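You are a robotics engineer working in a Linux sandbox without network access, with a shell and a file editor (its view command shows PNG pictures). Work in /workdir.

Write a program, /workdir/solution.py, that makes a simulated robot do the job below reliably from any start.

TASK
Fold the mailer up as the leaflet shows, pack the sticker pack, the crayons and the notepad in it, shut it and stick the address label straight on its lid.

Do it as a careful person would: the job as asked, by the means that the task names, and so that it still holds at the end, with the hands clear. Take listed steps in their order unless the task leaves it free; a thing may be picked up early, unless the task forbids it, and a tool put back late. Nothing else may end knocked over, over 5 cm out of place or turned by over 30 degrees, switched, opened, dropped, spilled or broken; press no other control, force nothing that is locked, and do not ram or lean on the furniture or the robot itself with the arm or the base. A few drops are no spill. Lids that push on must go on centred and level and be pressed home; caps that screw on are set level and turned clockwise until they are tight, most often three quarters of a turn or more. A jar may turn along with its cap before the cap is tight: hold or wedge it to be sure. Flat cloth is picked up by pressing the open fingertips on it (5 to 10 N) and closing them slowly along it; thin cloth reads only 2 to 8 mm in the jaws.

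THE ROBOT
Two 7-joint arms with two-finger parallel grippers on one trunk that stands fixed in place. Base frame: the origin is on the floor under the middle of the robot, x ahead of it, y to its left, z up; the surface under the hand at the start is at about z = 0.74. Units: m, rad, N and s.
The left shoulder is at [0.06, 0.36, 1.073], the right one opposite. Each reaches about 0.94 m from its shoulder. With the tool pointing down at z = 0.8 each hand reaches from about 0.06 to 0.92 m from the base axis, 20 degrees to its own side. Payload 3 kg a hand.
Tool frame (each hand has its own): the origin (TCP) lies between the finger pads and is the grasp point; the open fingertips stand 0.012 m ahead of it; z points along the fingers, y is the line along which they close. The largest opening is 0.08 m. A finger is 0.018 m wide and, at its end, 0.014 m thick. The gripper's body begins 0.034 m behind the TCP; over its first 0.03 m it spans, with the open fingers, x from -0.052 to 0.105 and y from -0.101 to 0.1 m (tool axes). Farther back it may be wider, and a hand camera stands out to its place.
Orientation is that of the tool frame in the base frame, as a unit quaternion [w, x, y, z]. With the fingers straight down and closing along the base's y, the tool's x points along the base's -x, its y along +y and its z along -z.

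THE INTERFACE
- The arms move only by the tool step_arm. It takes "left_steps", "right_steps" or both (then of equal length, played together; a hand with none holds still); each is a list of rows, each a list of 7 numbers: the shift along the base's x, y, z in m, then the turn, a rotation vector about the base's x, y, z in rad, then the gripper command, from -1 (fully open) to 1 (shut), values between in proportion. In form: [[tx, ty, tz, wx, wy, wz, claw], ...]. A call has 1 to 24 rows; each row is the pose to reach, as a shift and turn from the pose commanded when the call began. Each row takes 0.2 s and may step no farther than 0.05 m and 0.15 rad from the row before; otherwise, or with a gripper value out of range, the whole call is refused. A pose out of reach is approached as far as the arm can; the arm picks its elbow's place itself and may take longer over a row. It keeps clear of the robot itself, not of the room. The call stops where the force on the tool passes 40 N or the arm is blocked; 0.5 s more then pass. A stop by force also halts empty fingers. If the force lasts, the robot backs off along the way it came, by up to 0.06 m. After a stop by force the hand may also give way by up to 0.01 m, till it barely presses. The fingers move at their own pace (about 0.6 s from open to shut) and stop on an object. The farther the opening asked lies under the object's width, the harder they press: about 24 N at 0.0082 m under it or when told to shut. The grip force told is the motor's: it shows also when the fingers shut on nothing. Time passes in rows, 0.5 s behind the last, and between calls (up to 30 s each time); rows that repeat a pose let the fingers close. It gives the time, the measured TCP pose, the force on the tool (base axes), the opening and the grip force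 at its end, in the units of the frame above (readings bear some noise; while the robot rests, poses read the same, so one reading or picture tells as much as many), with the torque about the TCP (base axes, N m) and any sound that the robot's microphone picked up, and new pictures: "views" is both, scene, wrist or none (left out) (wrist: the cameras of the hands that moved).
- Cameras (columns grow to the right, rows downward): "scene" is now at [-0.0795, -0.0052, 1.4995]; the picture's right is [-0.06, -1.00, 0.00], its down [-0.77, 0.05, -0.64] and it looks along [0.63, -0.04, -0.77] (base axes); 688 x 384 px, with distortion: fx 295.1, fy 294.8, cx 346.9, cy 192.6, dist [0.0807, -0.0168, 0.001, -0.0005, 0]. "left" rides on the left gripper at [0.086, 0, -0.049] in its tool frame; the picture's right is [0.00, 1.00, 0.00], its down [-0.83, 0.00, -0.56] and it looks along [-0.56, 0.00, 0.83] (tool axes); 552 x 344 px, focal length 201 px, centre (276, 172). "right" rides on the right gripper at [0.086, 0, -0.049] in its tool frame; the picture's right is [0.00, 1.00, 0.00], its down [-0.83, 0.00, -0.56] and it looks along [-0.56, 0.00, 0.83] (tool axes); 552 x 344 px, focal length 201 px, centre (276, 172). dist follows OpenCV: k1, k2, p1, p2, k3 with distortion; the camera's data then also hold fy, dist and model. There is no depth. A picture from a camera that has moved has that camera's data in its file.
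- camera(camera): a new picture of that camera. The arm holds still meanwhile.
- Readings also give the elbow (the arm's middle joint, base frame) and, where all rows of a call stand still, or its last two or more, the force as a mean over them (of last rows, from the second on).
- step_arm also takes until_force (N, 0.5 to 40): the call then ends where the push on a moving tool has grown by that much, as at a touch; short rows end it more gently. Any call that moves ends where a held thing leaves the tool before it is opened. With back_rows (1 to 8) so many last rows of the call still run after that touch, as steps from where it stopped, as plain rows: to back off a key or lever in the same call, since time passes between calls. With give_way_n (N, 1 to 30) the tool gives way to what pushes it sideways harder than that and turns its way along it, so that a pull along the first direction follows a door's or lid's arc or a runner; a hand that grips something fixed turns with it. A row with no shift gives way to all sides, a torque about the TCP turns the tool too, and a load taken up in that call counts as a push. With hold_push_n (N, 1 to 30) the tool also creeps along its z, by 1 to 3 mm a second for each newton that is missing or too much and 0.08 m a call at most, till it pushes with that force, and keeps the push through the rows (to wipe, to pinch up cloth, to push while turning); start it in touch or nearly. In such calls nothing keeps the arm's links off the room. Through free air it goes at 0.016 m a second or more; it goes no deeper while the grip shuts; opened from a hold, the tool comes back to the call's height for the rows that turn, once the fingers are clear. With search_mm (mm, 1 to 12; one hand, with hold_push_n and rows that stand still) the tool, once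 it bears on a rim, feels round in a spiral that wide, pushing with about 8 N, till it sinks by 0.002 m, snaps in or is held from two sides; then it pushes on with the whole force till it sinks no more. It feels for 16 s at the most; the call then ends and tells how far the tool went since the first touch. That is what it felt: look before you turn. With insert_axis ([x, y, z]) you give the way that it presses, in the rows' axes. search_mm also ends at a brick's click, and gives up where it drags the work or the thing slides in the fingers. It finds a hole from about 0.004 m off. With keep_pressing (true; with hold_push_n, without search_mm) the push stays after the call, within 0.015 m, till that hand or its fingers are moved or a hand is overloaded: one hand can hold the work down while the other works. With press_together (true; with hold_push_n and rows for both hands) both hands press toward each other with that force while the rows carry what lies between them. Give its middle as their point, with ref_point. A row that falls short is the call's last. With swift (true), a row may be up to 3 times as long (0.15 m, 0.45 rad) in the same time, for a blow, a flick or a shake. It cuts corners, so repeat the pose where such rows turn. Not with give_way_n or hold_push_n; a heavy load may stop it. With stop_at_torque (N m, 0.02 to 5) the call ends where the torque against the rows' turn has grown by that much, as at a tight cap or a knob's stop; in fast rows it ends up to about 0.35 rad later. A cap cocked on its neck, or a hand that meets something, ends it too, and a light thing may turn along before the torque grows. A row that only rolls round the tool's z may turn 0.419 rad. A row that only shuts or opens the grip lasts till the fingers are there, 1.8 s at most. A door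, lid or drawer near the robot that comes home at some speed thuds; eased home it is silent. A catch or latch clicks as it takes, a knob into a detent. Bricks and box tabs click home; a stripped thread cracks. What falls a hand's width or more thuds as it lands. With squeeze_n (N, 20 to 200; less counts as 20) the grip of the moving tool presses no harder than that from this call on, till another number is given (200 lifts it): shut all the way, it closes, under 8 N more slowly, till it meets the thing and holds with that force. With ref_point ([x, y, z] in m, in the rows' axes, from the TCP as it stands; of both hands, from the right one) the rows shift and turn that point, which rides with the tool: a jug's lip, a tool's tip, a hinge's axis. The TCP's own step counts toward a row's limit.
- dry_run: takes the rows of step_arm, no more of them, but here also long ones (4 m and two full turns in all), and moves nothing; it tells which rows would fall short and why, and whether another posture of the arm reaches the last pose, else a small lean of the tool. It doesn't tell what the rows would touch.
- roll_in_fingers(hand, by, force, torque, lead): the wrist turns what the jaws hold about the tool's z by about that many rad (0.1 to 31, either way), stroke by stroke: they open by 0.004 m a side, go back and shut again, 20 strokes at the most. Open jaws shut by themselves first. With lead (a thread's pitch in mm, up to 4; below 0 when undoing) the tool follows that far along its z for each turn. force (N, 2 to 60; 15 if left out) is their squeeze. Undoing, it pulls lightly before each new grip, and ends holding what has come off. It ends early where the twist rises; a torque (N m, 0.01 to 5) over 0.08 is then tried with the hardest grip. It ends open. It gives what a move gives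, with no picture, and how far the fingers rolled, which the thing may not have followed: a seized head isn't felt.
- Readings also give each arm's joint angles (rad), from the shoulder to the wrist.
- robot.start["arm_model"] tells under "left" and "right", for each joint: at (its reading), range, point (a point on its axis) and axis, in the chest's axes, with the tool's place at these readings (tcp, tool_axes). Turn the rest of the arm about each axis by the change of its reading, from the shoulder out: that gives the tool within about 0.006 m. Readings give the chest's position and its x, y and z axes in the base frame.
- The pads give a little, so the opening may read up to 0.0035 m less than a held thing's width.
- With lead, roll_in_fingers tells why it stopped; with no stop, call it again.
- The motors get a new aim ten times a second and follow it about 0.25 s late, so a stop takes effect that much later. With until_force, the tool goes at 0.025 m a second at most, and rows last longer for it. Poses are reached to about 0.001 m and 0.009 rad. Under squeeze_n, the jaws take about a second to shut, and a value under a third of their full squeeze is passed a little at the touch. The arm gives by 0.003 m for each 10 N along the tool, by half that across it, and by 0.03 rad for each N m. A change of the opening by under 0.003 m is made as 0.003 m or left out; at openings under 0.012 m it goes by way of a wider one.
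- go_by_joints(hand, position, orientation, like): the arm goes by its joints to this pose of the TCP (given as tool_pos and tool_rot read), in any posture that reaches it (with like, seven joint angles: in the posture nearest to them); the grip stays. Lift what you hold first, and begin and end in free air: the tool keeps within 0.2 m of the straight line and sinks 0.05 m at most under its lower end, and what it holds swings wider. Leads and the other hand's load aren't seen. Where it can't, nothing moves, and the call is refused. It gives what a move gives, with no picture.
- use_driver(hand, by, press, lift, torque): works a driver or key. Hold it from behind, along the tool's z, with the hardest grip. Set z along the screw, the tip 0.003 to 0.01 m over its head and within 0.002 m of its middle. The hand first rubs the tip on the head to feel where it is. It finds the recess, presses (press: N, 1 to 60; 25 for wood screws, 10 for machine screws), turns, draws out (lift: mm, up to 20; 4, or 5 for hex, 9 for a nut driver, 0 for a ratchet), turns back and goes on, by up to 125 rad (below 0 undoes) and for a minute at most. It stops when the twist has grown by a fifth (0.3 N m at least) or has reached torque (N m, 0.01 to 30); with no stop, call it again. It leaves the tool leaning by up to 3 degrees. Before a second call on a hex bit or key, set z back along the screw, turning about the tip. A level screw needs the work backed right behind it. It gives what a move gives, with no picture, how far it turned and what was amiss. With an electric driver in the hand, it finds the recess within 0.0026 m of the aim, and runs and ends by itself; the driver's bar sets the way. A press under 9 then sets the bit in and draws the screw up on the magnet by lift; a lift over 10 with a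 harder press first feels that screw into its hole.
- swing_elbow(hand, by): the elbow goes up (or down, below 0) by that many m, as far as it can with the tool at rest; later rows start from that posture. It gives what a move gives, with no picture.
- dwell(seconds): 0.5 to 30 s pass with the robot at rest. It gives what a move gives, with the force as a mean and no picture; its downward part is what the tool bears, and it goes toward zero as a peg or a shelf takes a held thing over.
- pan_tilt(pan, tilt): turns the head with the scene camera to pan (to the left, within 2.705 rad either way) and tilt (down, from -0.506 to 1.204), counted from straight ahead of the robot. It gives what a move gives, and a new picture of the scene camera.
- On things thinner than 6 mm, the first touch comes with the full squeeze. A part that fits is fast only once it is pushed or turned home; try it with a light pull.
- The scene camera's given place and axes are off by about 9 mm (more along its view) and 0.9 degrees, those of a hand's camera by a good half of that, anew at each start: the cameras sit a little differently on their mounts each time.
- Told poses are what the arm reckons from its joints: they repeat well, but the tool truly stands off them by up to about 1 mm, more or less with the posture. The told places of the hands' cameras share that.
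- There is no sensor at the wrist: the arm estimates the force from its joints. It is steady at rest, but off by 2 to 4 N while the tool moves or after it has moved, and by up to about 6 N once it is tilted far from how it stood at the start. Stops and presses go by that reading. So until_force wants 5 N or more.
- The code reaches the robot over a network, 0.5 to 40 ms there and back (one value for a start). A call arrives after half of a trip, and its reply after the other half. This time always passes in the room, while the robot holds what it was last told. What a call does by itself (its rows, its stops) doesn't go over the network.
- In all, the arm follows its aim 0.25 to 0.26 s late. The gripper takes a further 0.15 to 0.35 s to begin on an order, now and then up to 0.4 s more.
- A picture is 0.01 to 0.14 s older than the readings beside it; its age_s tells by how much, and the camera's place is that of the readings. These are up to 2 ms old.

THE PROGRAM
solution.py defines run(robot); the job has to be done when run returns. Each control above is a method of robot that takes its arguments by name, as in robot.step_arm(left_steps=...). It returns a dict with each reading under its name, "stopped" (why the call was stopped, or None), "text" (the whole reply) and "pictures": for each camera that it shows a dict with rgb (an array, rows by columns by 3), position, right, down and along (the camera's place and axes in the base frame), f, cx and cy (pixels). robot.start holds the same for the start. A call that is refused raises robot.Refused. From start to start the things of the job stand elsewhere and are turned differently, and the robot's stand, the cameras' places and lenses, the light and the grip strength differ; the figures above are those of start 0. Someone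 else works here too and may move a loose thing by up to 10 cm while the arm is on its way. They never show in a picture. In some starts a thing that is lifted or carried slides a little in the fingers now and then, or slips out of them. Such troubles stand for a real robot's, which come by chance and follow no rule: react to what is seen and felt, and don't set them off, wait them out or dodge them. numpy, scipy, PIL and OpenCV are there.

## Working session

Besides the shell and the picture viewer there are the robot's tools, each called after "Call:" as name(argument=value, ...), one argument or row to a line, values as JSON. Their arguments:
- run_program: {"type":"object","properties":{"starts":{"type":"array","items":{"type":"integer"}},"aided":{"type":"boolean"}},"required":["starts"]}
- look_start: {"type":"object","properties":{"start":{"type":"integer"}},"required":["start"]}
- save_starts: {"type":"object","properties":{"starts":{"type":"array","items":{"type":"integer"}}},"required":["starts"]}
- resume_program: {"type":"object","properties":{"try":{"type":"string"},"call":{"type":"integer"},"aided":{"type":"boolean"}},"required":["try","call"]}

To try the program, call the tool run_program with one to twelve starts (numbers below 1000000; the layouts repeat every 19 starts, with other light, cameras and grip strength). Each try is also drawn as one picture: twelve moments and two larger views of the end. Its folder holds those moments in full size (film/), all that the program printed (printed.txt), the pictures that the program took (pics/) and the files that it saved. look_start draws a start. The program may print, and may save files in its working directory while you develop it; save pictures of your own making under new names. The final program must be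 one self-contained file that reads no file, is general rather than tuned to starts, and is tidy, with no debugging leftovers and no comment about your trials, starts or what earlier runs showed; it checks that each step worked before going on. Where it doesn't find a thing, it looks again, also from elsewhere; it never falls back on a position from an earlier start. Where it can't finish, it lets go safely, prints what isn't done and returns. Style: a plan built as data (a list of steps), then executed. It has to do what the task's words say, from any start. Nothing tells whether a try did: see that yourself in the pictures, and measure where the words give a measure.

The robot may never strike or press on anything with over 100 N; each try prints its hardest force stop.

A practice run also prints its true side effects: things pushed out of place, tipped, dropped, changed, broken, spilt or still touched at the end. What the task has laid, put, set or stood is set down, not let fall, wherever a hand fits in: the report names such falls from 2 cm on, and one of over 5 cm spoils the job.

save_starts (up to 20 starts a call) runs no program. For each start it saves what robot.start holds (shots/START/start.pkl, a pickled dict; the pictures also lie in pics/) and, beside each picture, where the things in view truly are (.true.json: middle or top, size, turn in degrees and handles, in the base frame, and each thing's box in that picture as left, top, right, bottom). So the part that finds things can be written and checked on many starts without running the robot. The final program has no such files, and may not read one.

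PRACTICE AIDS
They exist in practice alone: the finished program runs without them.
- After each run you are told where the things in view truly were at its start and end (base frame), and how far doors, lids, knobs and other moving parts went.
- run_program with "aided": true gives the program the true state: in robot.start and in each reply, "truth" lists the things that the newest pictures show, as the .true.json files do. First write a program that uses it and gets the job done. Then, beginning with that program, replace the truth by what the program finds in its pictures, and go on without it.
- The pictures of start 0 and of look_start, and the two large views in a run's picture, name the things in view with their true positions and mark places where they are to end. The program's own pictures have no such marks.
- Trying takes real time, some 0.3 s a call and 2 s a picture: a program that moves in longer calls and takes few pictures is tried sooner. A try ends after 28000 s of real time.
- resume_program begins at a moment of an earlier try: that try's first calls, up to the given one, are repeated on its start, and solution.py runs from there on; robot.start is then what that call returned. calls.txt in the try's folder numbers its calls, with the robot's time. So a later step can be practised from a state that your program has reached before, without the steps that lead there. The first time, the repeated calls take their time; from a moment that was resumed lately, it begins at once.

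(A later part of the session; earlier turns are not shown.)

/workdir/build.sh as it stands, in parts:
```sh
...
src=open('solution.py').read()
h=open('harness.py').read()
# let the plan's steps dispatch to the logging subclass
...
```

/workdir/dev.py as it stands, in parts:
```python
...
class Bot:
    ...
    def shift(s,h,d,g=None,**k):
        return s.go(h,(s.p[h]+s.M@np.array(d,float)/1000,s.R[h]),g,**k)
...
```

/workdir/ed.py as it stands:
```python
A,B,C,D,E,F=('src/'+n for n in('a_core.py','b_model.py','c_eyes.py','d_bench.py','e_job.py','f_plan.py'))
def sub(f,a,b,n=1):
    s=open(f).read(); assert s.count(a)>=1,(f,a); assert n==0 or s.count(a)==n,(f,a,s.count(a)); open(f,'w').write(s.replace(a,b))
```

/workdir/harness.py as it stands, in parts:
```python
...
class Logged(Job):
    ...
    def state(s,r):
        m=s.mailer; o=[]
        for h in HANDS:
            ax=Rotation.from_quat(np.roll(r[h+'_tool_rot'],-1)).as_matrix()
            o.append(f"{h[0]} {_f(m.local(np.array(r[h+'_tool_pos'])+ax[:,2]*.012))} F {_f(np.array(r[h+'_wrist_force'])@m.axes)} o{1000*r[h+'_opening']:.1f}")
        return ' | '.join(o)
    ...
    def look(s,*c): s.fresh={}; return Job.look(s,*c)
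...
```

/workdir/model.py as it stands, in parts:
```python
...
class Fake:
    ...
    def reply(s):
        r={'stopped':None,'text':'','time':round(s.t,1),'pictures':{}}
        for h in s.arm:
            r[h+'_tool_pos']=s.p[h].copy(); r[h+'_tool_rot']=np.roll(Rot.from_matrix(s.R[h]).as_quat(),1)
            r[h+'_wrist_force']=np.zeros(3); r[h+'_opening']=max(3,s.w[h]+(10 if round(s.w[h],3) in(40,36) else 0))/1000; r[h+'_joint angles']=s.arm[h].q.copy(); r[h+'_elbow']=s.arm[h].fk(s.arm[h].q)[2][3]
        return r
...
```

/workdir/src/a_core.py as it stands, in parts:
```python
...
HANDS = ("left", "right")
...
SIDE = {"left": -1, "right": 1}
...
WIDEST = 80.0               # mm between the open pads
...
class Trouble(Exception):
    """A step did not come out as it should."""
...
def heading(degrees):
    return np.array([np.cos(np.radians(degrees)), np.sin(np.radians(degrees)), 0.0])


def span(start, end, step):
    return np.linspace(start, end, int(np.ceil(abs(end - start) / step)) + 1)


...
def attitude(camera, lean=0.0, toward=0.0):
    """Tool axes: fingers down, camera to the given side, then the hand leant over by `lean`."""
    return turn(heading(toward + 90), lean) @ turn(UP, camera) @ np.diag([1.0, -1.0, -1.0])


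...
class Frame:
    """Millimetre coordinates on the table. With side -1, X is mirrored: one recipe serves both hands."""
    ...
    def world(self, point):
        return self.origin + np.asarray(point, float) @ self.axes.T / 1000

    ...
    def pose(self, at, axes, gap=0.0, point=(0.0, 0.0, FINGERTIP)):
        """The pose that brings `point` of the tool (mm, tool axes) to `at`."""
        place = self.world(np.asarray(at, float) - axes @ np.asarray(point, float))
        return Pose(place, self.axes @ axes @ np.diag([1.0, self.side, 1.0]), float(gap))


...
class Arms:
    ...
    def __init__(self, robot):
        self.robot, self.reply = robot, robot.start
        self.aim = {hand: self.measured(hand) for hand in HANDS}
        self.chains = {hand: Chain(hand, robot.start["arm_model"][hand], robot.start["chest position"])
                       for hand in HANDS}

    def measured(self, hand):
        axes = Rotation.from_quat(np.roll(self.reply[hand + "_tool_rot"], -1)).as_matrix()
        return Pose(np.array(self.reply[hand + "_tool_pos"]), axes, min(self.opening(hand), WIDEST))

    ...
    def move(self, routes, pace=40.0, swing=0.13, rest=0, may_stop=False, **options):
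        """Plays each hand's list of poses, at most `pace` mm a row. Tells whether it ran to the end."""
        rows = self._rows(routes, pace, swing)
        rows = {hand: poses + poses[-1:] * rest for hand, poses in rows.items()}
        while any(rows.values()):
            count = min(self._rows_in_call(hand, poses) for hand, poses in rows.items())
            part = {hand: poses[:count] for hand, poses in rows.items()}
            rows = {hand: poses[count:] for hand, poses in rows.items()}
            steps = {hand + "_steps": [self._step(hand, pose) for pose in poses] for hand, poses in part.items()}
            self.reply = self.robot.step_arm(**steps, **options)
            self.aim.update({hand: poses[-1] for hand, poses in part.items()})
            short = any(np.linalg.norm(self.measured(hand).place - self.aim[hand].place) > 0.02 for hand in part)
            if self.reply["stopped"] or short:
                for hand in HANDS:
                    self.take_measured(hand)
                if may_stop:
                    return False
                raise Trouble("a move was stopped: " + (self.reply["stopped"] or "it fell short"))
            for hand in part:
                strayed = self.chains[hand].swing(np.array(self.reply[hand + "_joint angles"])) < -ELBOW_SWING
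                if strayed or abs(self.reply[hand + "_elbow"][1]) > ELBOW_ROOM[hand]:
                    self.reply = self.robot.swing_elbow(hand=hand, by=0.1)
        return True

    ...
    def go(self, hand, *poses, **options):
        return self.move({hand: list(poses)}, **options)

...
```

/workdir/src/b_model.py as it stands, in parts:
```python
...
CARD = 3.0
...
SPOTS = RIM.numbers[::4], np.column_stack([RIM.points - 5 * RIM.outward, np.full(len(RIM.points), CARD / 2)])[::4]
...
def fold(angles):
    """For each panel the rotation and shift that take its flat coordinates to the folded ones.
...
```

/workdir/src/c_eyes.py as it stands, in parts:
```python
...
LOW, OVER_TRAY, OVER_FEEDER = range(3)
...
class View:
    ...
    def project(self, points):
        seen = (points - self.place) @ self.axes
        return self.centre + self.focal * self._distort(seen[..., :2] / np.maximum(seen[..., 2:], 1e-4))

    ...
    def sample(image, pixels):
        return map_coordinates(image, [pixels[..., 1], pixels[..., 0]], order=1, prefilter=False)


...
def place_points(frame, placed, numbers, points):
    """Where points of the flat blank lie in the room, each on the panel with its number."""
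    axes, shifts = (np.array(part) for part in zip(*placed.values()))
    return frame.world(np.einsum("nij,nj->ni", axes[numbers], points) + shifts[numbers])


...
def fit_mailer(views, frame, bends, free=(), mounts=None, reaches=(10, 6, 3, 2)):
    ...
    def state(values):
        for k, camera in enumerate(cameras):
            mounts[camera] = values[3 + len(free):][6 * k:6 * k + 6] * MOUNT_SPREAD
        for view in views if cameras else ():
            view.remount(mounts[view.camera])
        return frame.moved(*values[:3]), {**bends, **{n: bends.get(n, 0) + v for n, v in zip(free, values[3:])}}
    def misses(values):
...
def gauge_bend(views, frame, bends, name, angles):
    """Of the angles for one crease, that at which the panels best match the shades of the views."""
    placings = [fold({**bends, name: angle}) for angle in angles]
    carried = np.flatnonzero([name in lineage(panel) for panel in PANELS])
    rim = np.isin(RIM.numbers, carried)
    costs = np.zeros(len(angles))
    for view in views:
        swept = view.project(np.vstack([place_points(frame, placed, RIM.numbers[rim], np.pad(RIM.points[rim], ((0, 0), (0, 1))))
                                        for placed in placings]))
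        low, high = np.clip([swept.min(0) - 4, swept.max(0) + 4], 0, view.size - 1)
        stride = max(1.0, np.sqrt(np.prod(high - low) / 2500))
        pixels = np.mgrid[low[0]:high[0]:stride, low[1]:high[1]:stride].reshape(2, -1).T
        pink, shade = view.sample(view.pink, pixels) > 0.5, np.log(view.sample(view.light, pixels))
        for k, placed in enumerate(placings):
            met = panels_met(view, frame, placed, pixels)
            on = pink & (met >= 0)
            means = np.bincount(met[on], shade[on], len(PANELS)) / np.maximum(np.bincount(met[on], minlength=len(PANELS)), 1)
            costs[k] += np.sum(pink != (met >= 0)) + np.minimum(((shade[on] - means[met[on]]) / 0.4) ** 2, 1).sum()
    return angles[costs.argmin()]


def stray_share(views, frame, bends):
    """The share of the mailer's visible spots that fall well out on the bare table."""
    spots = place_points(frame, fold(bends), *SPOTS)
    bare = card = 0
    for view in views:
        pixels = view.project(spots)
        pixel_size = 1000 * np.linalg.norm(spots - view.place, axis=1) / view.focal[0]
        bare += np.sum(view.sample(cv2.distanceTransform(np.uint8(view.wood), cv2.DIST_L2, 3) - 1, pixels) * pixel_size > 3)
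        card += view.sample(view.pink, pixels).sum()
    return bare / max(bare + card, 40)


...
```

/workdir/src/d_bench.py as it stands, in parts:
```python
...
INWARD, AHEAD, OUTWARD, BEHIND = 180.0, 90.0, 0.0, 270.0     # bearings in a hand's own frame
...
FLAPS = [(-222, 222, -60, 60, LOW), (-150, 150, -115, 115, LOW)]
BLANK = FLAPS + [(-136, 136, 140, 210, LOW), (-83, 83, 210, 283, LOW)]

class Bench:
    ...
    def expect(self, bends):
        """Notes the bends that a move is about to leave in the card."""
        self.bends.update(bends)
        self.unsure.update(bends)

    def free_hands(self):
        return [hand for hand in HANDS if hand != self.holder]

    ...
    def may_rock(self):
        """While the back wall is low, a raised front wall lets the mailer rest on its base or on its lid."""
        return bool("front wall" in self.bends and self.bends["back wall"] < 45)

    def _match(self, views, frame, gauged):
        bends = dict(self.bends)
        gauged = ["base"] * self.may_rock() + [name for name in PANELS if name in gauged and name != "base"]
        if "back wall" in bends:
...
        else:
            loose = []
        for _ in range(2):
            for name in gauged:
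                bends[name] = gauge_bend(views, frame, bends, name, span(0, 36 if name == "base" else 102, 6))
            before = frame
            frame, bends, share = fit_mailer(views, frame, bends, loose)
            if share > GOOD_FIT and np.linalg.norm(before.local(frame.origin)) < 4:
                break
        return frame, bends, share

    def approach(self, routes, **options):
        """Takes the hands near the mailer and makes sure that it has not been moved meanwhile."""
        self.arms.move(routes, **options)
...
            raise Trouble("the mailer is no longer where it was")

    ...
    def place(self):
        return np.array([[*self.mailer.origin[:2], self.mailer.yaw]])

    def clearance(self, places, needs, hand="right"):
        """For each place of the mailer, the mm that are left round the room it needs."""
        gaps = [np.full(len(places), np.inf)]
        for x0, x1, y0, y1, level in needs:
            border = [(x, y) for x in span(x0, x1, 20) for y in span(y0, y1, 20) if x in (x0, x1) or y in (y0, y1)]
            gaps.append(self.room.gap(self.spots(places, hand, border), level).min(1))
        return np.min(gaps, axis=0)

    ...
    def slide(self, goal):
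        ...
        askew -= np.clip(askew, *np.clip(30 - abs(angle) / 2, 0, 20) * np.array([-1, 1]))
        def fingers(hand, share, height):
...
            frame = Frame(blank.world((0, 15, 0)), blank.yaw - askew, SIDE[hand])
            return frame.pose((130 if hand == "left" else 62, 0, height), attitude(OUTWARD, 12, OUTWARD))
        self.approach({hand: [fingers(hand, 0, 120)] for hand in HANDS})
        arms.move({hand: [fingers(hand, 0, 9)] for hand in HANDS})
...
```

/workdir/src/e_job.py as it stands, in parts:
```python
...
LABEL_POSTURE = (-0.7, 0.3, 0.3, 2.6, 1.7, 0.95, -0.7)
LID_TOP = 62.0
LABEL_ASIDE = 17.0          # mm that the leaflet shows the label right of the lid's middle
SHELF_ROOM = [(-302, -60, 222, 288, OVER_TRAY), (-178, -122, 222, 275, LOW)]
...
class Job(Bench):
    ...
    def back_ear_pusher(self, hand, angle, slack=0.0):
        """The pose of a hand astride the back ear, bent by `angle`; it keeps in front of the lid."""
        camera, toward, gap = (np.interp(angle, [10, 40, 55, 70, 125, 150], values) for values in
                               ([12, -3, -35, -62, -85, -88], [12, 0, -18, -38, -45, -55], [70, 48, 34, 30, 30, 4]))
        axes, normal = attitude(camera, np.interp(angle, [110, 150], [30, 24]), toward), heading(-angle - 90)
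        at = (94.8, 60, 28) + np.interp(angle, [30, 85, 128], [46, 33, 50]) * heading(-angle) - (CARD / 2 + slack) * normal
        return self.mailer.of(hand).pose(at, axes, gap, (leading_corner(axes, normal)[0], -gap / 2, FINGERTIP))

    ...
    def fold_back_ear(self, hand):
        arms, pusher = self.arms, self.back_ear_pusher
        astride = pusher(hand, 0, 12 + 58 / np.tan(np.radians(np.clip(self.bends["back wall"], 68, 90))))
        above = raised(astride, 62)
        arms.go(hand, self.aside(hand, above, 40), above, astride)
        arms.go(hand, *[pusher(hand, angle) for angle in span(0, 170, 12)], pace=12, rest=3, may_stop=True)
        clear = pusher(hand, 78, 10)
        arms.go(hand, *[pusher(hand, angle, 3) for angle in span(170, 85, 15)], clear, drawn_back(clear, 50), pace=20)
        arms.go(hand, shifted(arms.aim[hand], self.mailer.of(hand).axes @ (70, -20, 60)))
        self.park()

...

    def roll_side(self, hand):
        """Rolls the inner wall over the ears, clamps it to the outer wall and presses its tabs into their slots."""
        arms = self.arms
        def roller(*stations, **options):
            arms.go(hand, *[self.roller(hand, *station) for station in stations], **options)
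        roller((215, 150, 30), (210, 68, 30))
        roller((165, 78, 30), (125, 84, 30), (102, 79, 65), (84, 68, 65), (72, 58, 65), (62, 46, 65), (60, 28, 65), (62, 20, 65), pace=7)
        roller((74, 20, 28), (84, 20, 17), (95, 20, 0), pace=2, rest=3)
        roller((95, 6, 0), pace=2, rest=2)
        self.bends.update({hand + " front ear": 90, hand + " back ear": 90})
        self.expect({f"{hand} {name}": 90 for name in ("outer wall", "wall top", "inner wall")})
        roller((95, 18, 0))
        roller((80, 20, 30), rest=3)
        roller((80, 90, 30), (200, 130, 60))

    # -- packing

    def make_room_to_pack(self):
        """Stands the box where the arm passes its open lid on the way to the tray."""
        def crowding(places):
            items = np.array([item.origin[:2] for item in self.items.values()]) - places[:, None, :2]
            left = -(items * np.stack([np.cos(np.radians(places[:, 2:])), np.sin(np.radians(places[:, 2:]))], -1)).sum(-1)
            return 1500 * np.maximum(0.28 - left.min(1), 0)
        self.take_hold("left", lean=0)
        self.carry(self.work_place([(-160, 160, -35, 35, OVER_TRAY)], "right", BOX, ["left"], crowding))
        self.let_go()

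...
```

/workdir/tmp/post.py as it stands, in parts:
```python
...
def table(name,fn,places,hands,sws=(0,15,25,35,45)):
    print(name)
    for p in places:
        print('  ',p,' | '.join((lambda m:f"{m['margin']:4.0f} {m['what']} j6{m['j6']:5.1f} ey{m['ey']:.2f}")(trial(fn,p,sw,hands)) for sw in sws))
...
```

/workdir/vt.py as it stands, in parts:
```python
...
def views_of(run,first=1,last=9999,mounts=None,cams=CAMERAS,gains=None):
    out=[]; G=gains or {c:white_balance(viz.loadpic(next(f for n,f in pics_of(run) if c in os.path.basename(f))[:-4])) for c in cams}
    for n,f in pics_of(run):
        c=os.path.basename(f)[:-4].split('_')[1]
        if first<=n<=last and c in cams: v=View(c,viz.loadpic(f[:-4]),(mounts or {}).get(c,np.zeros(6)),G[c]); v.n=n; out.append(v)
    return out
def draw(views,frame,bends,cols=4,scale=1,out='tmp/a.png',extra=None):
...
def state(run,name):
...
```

```bash
cd /workdir && grep -n '^RL\|RL *=\|UPTO *=' runs/049_start0/solution.py runs/046_start0/solution.py | cut -c1-200;  grep -n -B3 -A2 -i click runs/046_start0/log.txt | cut -c1-210 | head; grep -A1 'roller' runs/053_start11/full.txt | sed -n '9,12p' | cut -c1-120; grep -n 'palm\|HAND\b\|slab' model.py | head
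```

```text
runs/049_start0/solution.py:309:GX, GL, EAR, RL, UPTO = 80, 0, 170, 0, 75
runs/046_start0/solution.py:312:GX, GL, EAR, RL, UPTO = 80, 0, 170, 0, 75
3-  #229 clamp (95, 22, 0): [mailer [-1 -1  1] yaw 0 tilt 0] LIW=109 LOW=90 LFE=90 LBE=90 FW=90 BW=85 | l -96,-5,26 F 1,-1,10 o9 e18 | r 79,-59,33 F -1,2,3 o3 e29 emax 0.18
4-  #231 clamp (95, 19, 0): [mailer [-1 -1  1] yaw 0 tilt 0] LIW=109 LOW=90 LFE=90 LBE=90 FW=90 BW=85 | l -96,-5,26 F -1,-3,17 o9 e18 | r 79,-59,33 F -2,3,2 o3 e29 emax 0.18
5-  #233 clamp (95, 16, 0): [mailer [-1 -1  1] yaw 0 tilt 0] LIW=104 LOW=90 LFE=90 LBE=90 FW=90 BW=85 | l -96,-5,25 F -2,-5,22 o9 e18 | r 79,-59,33 F -1,3,2 o3 e29 emax 0.18
6:234 t=364 l -95,-5,24 F -3,-6,28 o9 e18 | r 79,-59,33 F -1,3,2 o3 e29  heard: click, click
7-  #235 clamp (95, 13, 0): [mailer [-1 -1  1] yaw 0 tilt 0] LIW=100 LOW=90 LFE=90 LBE=90 FW=90 BW=86 | l -95,-5,24 F -3,-6,28 o9 e18 | r 79,-59,33 F -1,3,2 o3 e29 emax 0.18
8-  #237 eased: [mailer [ 0 -1  1] yaw 0 tilt 0] LOW=90 LIW=95 LFE=90 LBE=90 FW=90 BW=88 | l -96,-6,15 F -2,-1,2 o14 e18 | r 79,-59,33 F 0,2,4 o3 e29 emax 0.17
257 t=403 roller:1127 l -94,-6,23 F 2,-1,11 o8.8 | r 65,-59,38 F -3,-1,8 o2.7  
      q [ 1.   0.5 -0.3  2.4  0.5  0.3  0.2] [ 0.7  0.4 -0.1  2.5  1.8  0.5 -2.6]
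258 t=405 roller:1127 l -94,-5,21 F 0,-2,5 o9.2 | r 65,-57,38 F -2,0,0 o2.7 stopped in row 8 (left hand): the force on t
      q [ 1.   0.5 -0.4  2.4  0.5  0.3  0.2] [ 0.7  0.4 -0.1  2.5  1.8  0.5 -2.6]
47:    B=[('slab',(0,0,-46),(20,104,12)),('slab',(0,0,-88),(30,104,30)),('box',(-40,0,-73),(12,17,23)),('cam',(97,0,-73),(20,21,22)),('strut',(42,0,-98),(14,6,8)),('strut',(68,0,-86),(14,6,8))]
```

View /workdir/runs/053_start4/film.png

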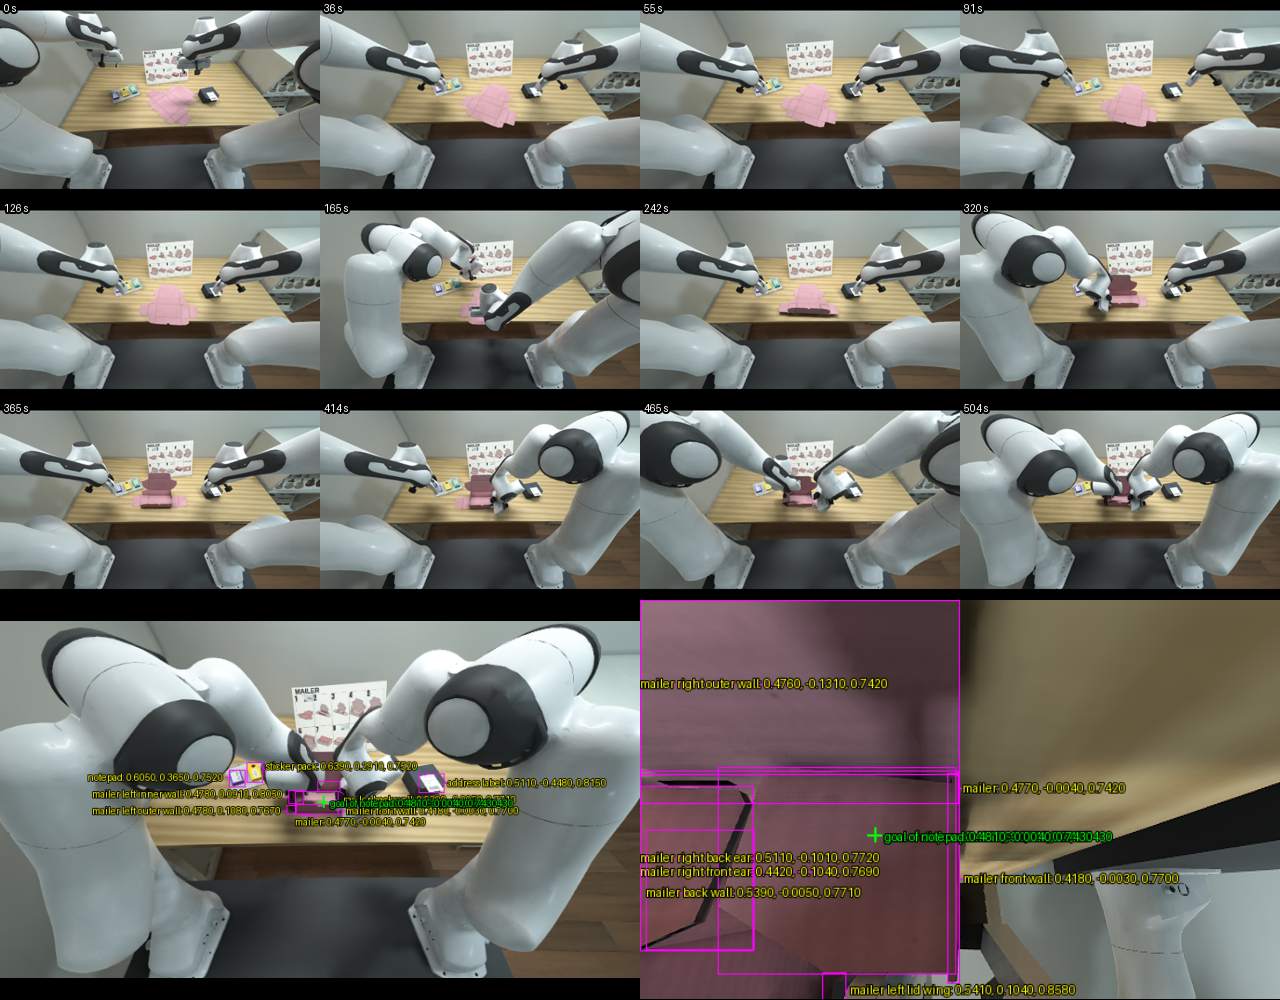

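```bash
cd /workdir && grep -A1 'slide:8[67]' runs/053_start4/full.txt | grep -v '^--' | cut -c1-110 | sed -n '13,30p;49,56p'; grep -v '^      q' runs/053_start11/full.txt | grep 'fold_back_ear' | cut -c1-125 | head -26; cat > tmp/s.py <<'EOF'
exec(open('vt.py').read())
j=state('053_start0','03')
V=views_of('runs/053_start0',94,101,j['mounts']); print([(v.n,v.camera,round(stray_share([v],j['mailer'],j['bends']),3)) for v in V])
for v in V: v.rgb=v.rgb*(1-v.wood[...,None]*np.array([.6,0,0]))
draw(V,j['mailer'],j['bends'],cols=3,scale=.8,extra=place_points(j['mailer'],fold(j['bends']),*SPOTS))
EOF
python3 tmp/s.py
```

```text
40 t=45 slide:869 l -131,15,5 F -1,-3,11 o0.0 | r 62,15,5 F 1,-2,11 o0.0  
      q [ 0.2  0.6  0.4  2.3  0.   0.3 -1.5] [ 1.1  0.4 -0.3  2.5  1.7  0.2 -2. ]
41 t=47 slide:870 l -129,-2,5 F 0,1,0 o0.0 | r 62,17,5 F 1,-2,-2 o10.1 stopped in row 8 (right hand): the forc
      q [ 0.2  0.5  0.4  2.4  0.1  0.2 -1.4] [ 1.1  0.4 -0.3  2.6  1.6  0.2 -2. ]
42 t=48 slide:871 l -129,-2,94 F 2,1,-1 o0.0 | r 62,17,94 F 0,-2,-1 o0.0  
      q [ 0.1  0.3  0.5  2.5  0.2  0.4 -1.4] [ 1.2  0.1 -0.5  2.8  0.8  0.2 -1.3]
56 t=64 slide:868 l -129,15,9 F -1,-0,0 o0.0 | r 62,15,9 F -1,-1,-1 o0.0  
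      q [ 0.3  0.5  0.3  2.4  0.2  0.2 -1.5] [ 1.1  0.4 -0.3  2.6  1.6  0.2 -2. ]
57 t=65 slide:869 l -129,15,5 F 0,-3,10 o0.0 | r 62,15,5 F 0,-3,11 o0.0  
      q [ 0.3  0.5  0.3  2.4  0.2  0.2 -1.5] [ 1.1  0.4 -0.3  2.6  1.7  0.2 -2. ]
58 t=67 slide:870 l -129,0,5 F 2,-1,-1 o0.0 | r 63,17,5 F 0,-1,-1 o0.0 stopped in row 6 (right hand): the forc
      q [ 0.3  0.5  0.3  2.4  0.2  0.1 -1.5] [ 1.1  0.4 -0.3  2.6  1.6  0.2 -2.1]
59 t=69 slide:871 l -130,1,94 F 1,-0,-1 o0.0 | r 62,17,95 F -0,-2,-2 o0.0  
      q [ 0.2  0.2  0.4  2.5  0.3  0.4 -1.5] [ 1.3  0.1 -0.6  2.8  0.8  0.2 -1.4]
73 t=82 slide:868 l -129,15,9 F 0,-1,-1 o0.0 | r 62,15,8 F -0,-1,1 o0.0  
      q [ 0.3  0.5  0.3  2.4  0.3  0.2 -1.5] [ 1.1  0.4 -0.3  2.6  1.6  0.2 -2. ]
74 t=84 slide:869 l -130,15,5 F 1,-3,9 o0.0 | r 62,15,5 F 1,-1,12 o0.0  
      q [ 0.3  0.5  0.3  2.4  0.3  0.2 -1.5] [ 1.1  0.4 -0.3  2.6  1.6  0.2 -2.1]
108 t=120 slide:871 l -130,9,96 F 1,-1,-2 o0.0 | r 62,17,95 F -1,-1,-1 o0.0  
      q [ 0.5  0.2  0.2  2.6  0.5  0.3 -1.4] [ 1.2  0.1 -0.6  2.7  0.8  0.3 -1.6]
121 t=133 slide:868 l -129,15,10 F 1,-0,-0 o0.0 | r 62,14,9 F -1,-1,0 o0.0  
      q [ 0.4  0.5  0.3  2.5  0.6  0.1 -1.5] [ 1.1  0.4 -0.4  2.6  1.5  0.3 -2.2]
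122 t=134 slide:869 l -130,15,5 F 1,-5,12 o0.0 | r 62,15,5 F -1,-4,12 o0.0  
      q [ 0.4  0.5  0.3  2.5  0.6  0.1 -1.5] [ 1.1  0.4 -0.3  2.6  1.5  0.3 -2.2]
123 t=136 slide:870 l -130,15,5 F -1,-1,1 o0.0 | r 61,16,5 F -2,-1,-0 o10.1 stopped in row 5 (right hand): the
      q [ 0.4  0.5  0.3  2.5  0.6  0.  -1.5] [ 1.1  0.4 -0.3  2.6  1.5  0.3 -2.2]
136 t=214 fold_back_ear:1059 l -65,-57,39 F -4,-1,18 o2.7 | r 290,-20,166 F -1,-1,1 o76.8  
137 t=216 fold_back_ear:1059 l -65,-57,39 F -3,-2,17 o2.7 | r 248,10,132 F 1,-2,2 o74.1  
138 t=217 fold_back_ear:1059 l -65,-57,39 F -3,-1,17 o2.7 | r 207,39,98 F 1,-2,0 o71.1  
139 t=219 fold_back_ear:1059 l -65,-57,39 F -2,-1,17 o2.7 | r 154,50,25 F -2,-2,-0 o71.1  
140 t=221 fold_back_ear:1060 l -65,-57,39 F -3,-2,18 o2.7 | r 129,7,25 F 1,0,0 o43.2  
141 t=222 fold_back_ear:1060 l -65,-57,39 F -2,-1,18 o2.7 | r 114,9,27 F 2,-1,-2 o33.7  
142 t=224 fold_back_ear:1060 l -65,-57,38 F -3,-2,19 o2.7 | r 100,14,29 F 2,-0,1 o30.6  
143 t=225 fold_back_ear:1060 l -65,-56,38 F -3,-1,17 o2.7 | r 55,8,30 F 1,-3,1 o30.6  
144 t=228 fold_back_ear:1060 l -65,-56,38 F -2,-1,17 o2.7 | r 44,41,25 F -1,-3,1 o3.7  
145 t=230 fold_back_ear:1062 l -65,-56,38 F -1,-0,17 o2.7 | r 122,2,72 F -1,-2,-1 o29.6  
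146 t=232 fold_back_ear:1063 l -65,-56,38 F -2,-1,16 o2.7 | r 191,-19,133 F -1,-1,-1 o29.6  
177 t=273 fold_back_ear:1059 l -66,-57,38 F -2,-2,18 o2.7 | r 288,-16,166 F 0,-2,1 o76.8  
178 t=274 fold_back_ear:1059 l -66,-57,38 F -3,-3,21 o2.7 | r 247,19,131 F -1,0,0 o74.1  
179 t=275 fold_back_ear:1059 l -66,-57,38 F -3,-2,18 o2.7 | r 206,52,97 F 0,-3,1 o71.1  
180 t=277 fold_back_ear:1059 l -66,-57,38 F -4,-2,22 o2.7 | r 153,63,24 F -1,0,1 o71.1  
181 t=279 fold_back_ear:1060 l -66,-57,38 F -3,-1,17 o2.7 | r 128,8,25 F -2,-1,-1 o42.8  
182 t=281 fold_back_ear:1060 l -66,-57,38 F -3,-1,18 o2.7 | r 114,9,26 F 1,-2,1 o32.6  
183 t=283 fold_back_ear:1060 l -66,-57,38 F -3,-1,19 o2.7 | r 99,15,29 F 0,-2,1 o29.6  
184 t=284 fold_back_ear:1060 l -66,-57,38 F -3,-1,18 o2.7 | r 55,8,29 F 1,1,2 o29.6  
185 t=286 fold_back_ear:1060 l -66,-57,38 F -4,-1,20 o2.7 | r 44,41,25 F 0,-4,1 o4.4  
186 t=289 fold_back_ear:1062 l -66,-57,38 F -3,1,15 o2.7 | r 122,2,72 F -1,-2,-2 o29.6  
187 t=290 fold_back_ear:1063 l -66,-57,38 F -4,1,15 o2.7 | r 192,-18,133 F -2,-2,0 o29.6  
216 t=329 fold_back_ear:1059 l -289,-16,167 F -0,0,-0 o76.8 | r 66,-57,39 F 1,-4,16 o2.7  
217 t=330 fold_back_ear:1059 l -248,18,131 F -0,0,1 o74.1 | r 66,-57,39 F -1,-5,18 o2.7  
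218 t=332 fold_back_ear:1059 l -208,52,98 F -2,2,1 o71.1 | r 66,-57,39 F 1,-4,17 o2.7  
219 t=334 fold_back_ear:1059 l -154,63,24 F -1,2,2 o71.1 | r 66,-57,39 F -1,-5,18 o2.7  
[(97, 'scene', np.float64(0.0)), (98, 'left', np.float64(0.029)), (99, 'right', np.float64(0.09))]
```

View /workdir/tmp/a.png

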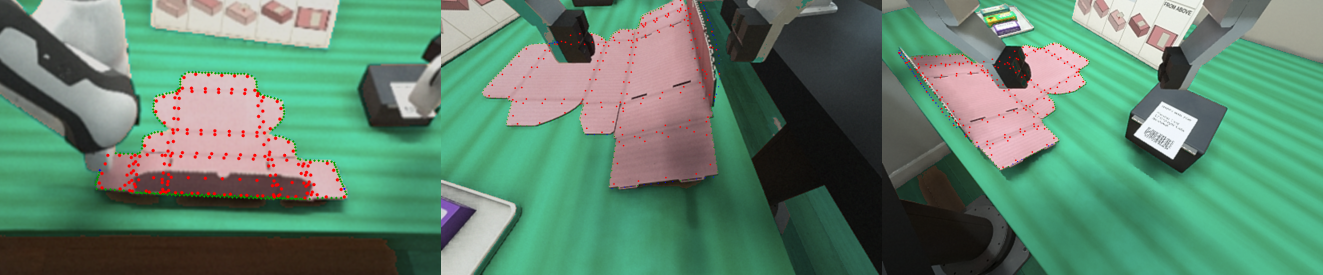

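```bash
cd /workdir && python3 - <<'EOF'
exec(open('ed.py').read())
# plain floats
sub(C,"{n: bends.get(n, 0) + v for n, v in zip(free, values[3:])}","{n: float(bends.get(n, 0) + v) for n, v in zip(free, values[3:])}")
sub(C,"return angles[costs.argmin()]","return float(angles[costs.argmin()])")
sub(D,'''return bool("front wall" in self.bends and self.bends["back wall"] < 45)''','''return "front wall" in self.bends and self.bends["back wall"] < 45''')
sub(D,'''        if "back wall" in bends:
            loose = ["back wall", "lid"] + ["base"] * self.may_rock()
        else:
            loose = []
''','''        loose = sorted({*gauged, "back wall", "lid"}) if bends else []
''')
sub(C,'''def stray_share(views, frame, bends):
    """The share of the mailer's visible spots that fall well out on the bare table."""
    spots = place_points(frame, fold(bends), *SPOTS)
    bare = card = 0
    for view in views:
        pixels = view.project(spots)
        pixel_size = 1000 * np.linalg.norm(spots - view.place, axis=1) / view.focal[0]
        bare += np.sum(view.sample(cv2.distanceTransform(np.uint8(view.wood), cv2.DIST_L2, 3) - 1, pixels) * pixel_size > 3)
        card += view.sample(view.pink, pixels).sum()
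    return bare / max(bare + card, 40)
''','''def stray_share(view, frame, bends):
    """The share of the mailer's visible spots that fall well out on the bare table."""
    spots = place_points(frame, fold(bends), *SPOTS)
    pixels = view.project(spots)
    pixel_size = 1000 * np.linalg.norm(spots - view.place, axis=1) / view.focal[0]
    bare = np.sum(view.sample(cv2.distanceTransform(np.uint8(view.wood), cv2.DIST_L2, 3) - 1, pixels) * pixel_size > 3)
    return bare / max(bare + view.sample(view.pink, pixels).sum(), 30)
''')
sub(D,'''        if stray_share(self.look("scene", *self.free_hands()), self.mailer, self.bends) > 0.035:''','''        if np.median([stray_share(view, self.mailer, self.bends) for view in self.look("scene", *self.free_hands())]) > 0.045:''')
# slide: right finger on the side flap where there is room
sub(D,'''        def fingers(hand, share, height):
            blank = Frame(start.origin + shift * share, start.yaw + angle * share)
            frame = Frame(blank.world((0, 15, 0)), blank.yaw - askew, SIDE[hand])
            return frame.pose((130 if hand == "left" else 62, 0, height), attitude(OUTWARD, 12, OUTWARD))
''','''        places = self.place() + np.outer((0, 0.5, 1), (*shift[:2], angle)) - (0, 0, askew)
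        apart = {"left": 130, "right": 120 if self.clearance(places, SLIDE_ROOM).min() > 8 else 62}
        def fingers(hand, share, height):
            blank = Frame(start.origin + shift * share, start.yaw + angle * share)
            frame = Frame(blank.world((0, 15, 0)), blank.yaw - askew, SIDE[hand])
            return frame.pose((apart[hand], 0, height), attitude(OUTWARD, 12, OUTWARD))
''')
sub(D,'''BLANK = FLAPS''','''SLIDE_ROOM = [(190, 260, -10, 40, OVER_TRAY)]
BLANK = FLAPS''')
# back ear
sub(E,'''        at = (94.8, 60, 28) + np.interp(angle, [30, 85, 128], [46, 33, 50]) * heading(-angle) - (CARD / 2 + slack) * normal
''','''        hinge = (94.8, np.interp(angle, [60, 130], [60, 65]), 28)       # the back wall gives way
        at = hinge + np.interp(angle, [30, 85, 128], [46, 33, 47]) * heading(-angle) - (CARD / 2 + slack) * normal
''')
sub(E,'span(0, 170, 12)','span(0, 163, 12)'); sub(E,'span(170, 85, 15)','span(163, 85, 15)')
# clicks
sub(A,'''        self.aim = {hand: self.measured(hand) for hand in HANDS}
''','''        self.aim = {hand: self.measured(hand) for hand in HANDS}
        self.clicks = 0
''')
sub(A,'''            self.aim.update({hand: poses[-1] for hand, poses in part.items()})
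''','''            self.clicks += self.reply["text"].partition("heard:")[2].partition("\\n")[0].count("click")
            self.aim.update({hand: poses[-1] for hand, poses in part.items()})
''')
s=open(E).read(); a=s.index('    def roll_side'); b=s.index('    # -- packing')
s=s[:a]+'''    def roll_side(self, hand):
        """Rolls the inner wall over the ears, clamps it to the outer wall and presses it till its two tabs click into their slots."""
        arms, clicks = self.arms, self.arms.clicks
        def roller(*stations, **options):
            arms.go(hand, *[self.roller(hand, *station) for station in stations], **options)
        if self.bends.get(hand + " inner wall", 0) < 30:
            roller((215, 150, 30), (210, 68, 30))
            roller((165, 78, 30), (125, 84, 30), (102, 79, 65), (84, 68, 65), (72, 58, 65), (62, 46, 65), (60, 28, 65), (62, 20, 65), pace=7)
        else:
            roller((150, 130, WIDEST), (54, 95, WIDEST))
            roller((54, 45, WIDEST), (58, 28, 72), (62, 20, 65), pace=7)
        self.expect({f"{hand} {name}": angle for name, angle in SPRUNG_SIDE.items()})
        roller((74, 20, 28), (84, 20, 17), (95, 20, 0), pace=2, rest=3, squeeze_n=20)
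        for station in ((95, 12, 0), (95, 8, 0), (88.5, 8, 13), (95, 7, 0), (88.5, 5, 13), (90, 5, 10), (95, 4, 0)):
            if arms.clicks < clicks + 2:
                roller(station, pace=2, rest=3, may_stop=True)
        roller((95, 18, arms.aim[hand].gap), squeeze_n=200)
        roller((80, 20, 30), rest=3)
        if arms.clicks < clicks + 2:
            roller((62, 20, 65), (54, 45, WIDEST), (54, 95, WIDEST), pace=12)
            raise Trouble("the tabs have not clicked in")
        self.bends.update({hand + " front ear": 90, hand + " back ear": 90})
        self.expect({f"{hand} {name}": angle for name, angle in LATCHED_SIDE.items()})
        roller((80, 90, 30), (200, 130, 60))

'''+s[b:]
open(E,'w').write(s)
sub(E,'''LID_TOP = 62.0
''','''SPRUNG_SIDE = {"outer wall": 56, "wall top": 48, "inner wall": 62}
LATCHED_SIDE = {"outer wall": 90, "wall top": 84, "inner wall": 96}
LID_TOP = 62.0
''')
sub('harness.py',"o{1000*r[h+'_opening']:.1f}\")","o{1000*r[h+'_opening']:.1f}\"+(f\" g{r[h+'_grip_force']:.0f}\" if r[h+'_grip_force']>2 else ''))")
EOF
grep -n 'def step_arm' -A32 model.py | grep -n 'text\|def step_arm\|return' ; grep -n "'text'\|\"text\"\|text=" model.py
```

```text
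1:100:    def step_arm(s,left_steps=None,right_steps=None,**k):
13:112-        s.t+=.5; return s.reply()
19:118-        s.p[hand],s.R[hand]=p,R; s.t+=3; return s.reply()
23:122-        s.t+=2; s.swings=getattr(s,'swings',0)+1; return s.reply()
24:123-    def dwell(s,seconds): s.t+=seconds; return s.reply()
30:129-        return out
95:        r={'stopped':None,'text':'','time':round(s.t,1),'pictures':{}}
```

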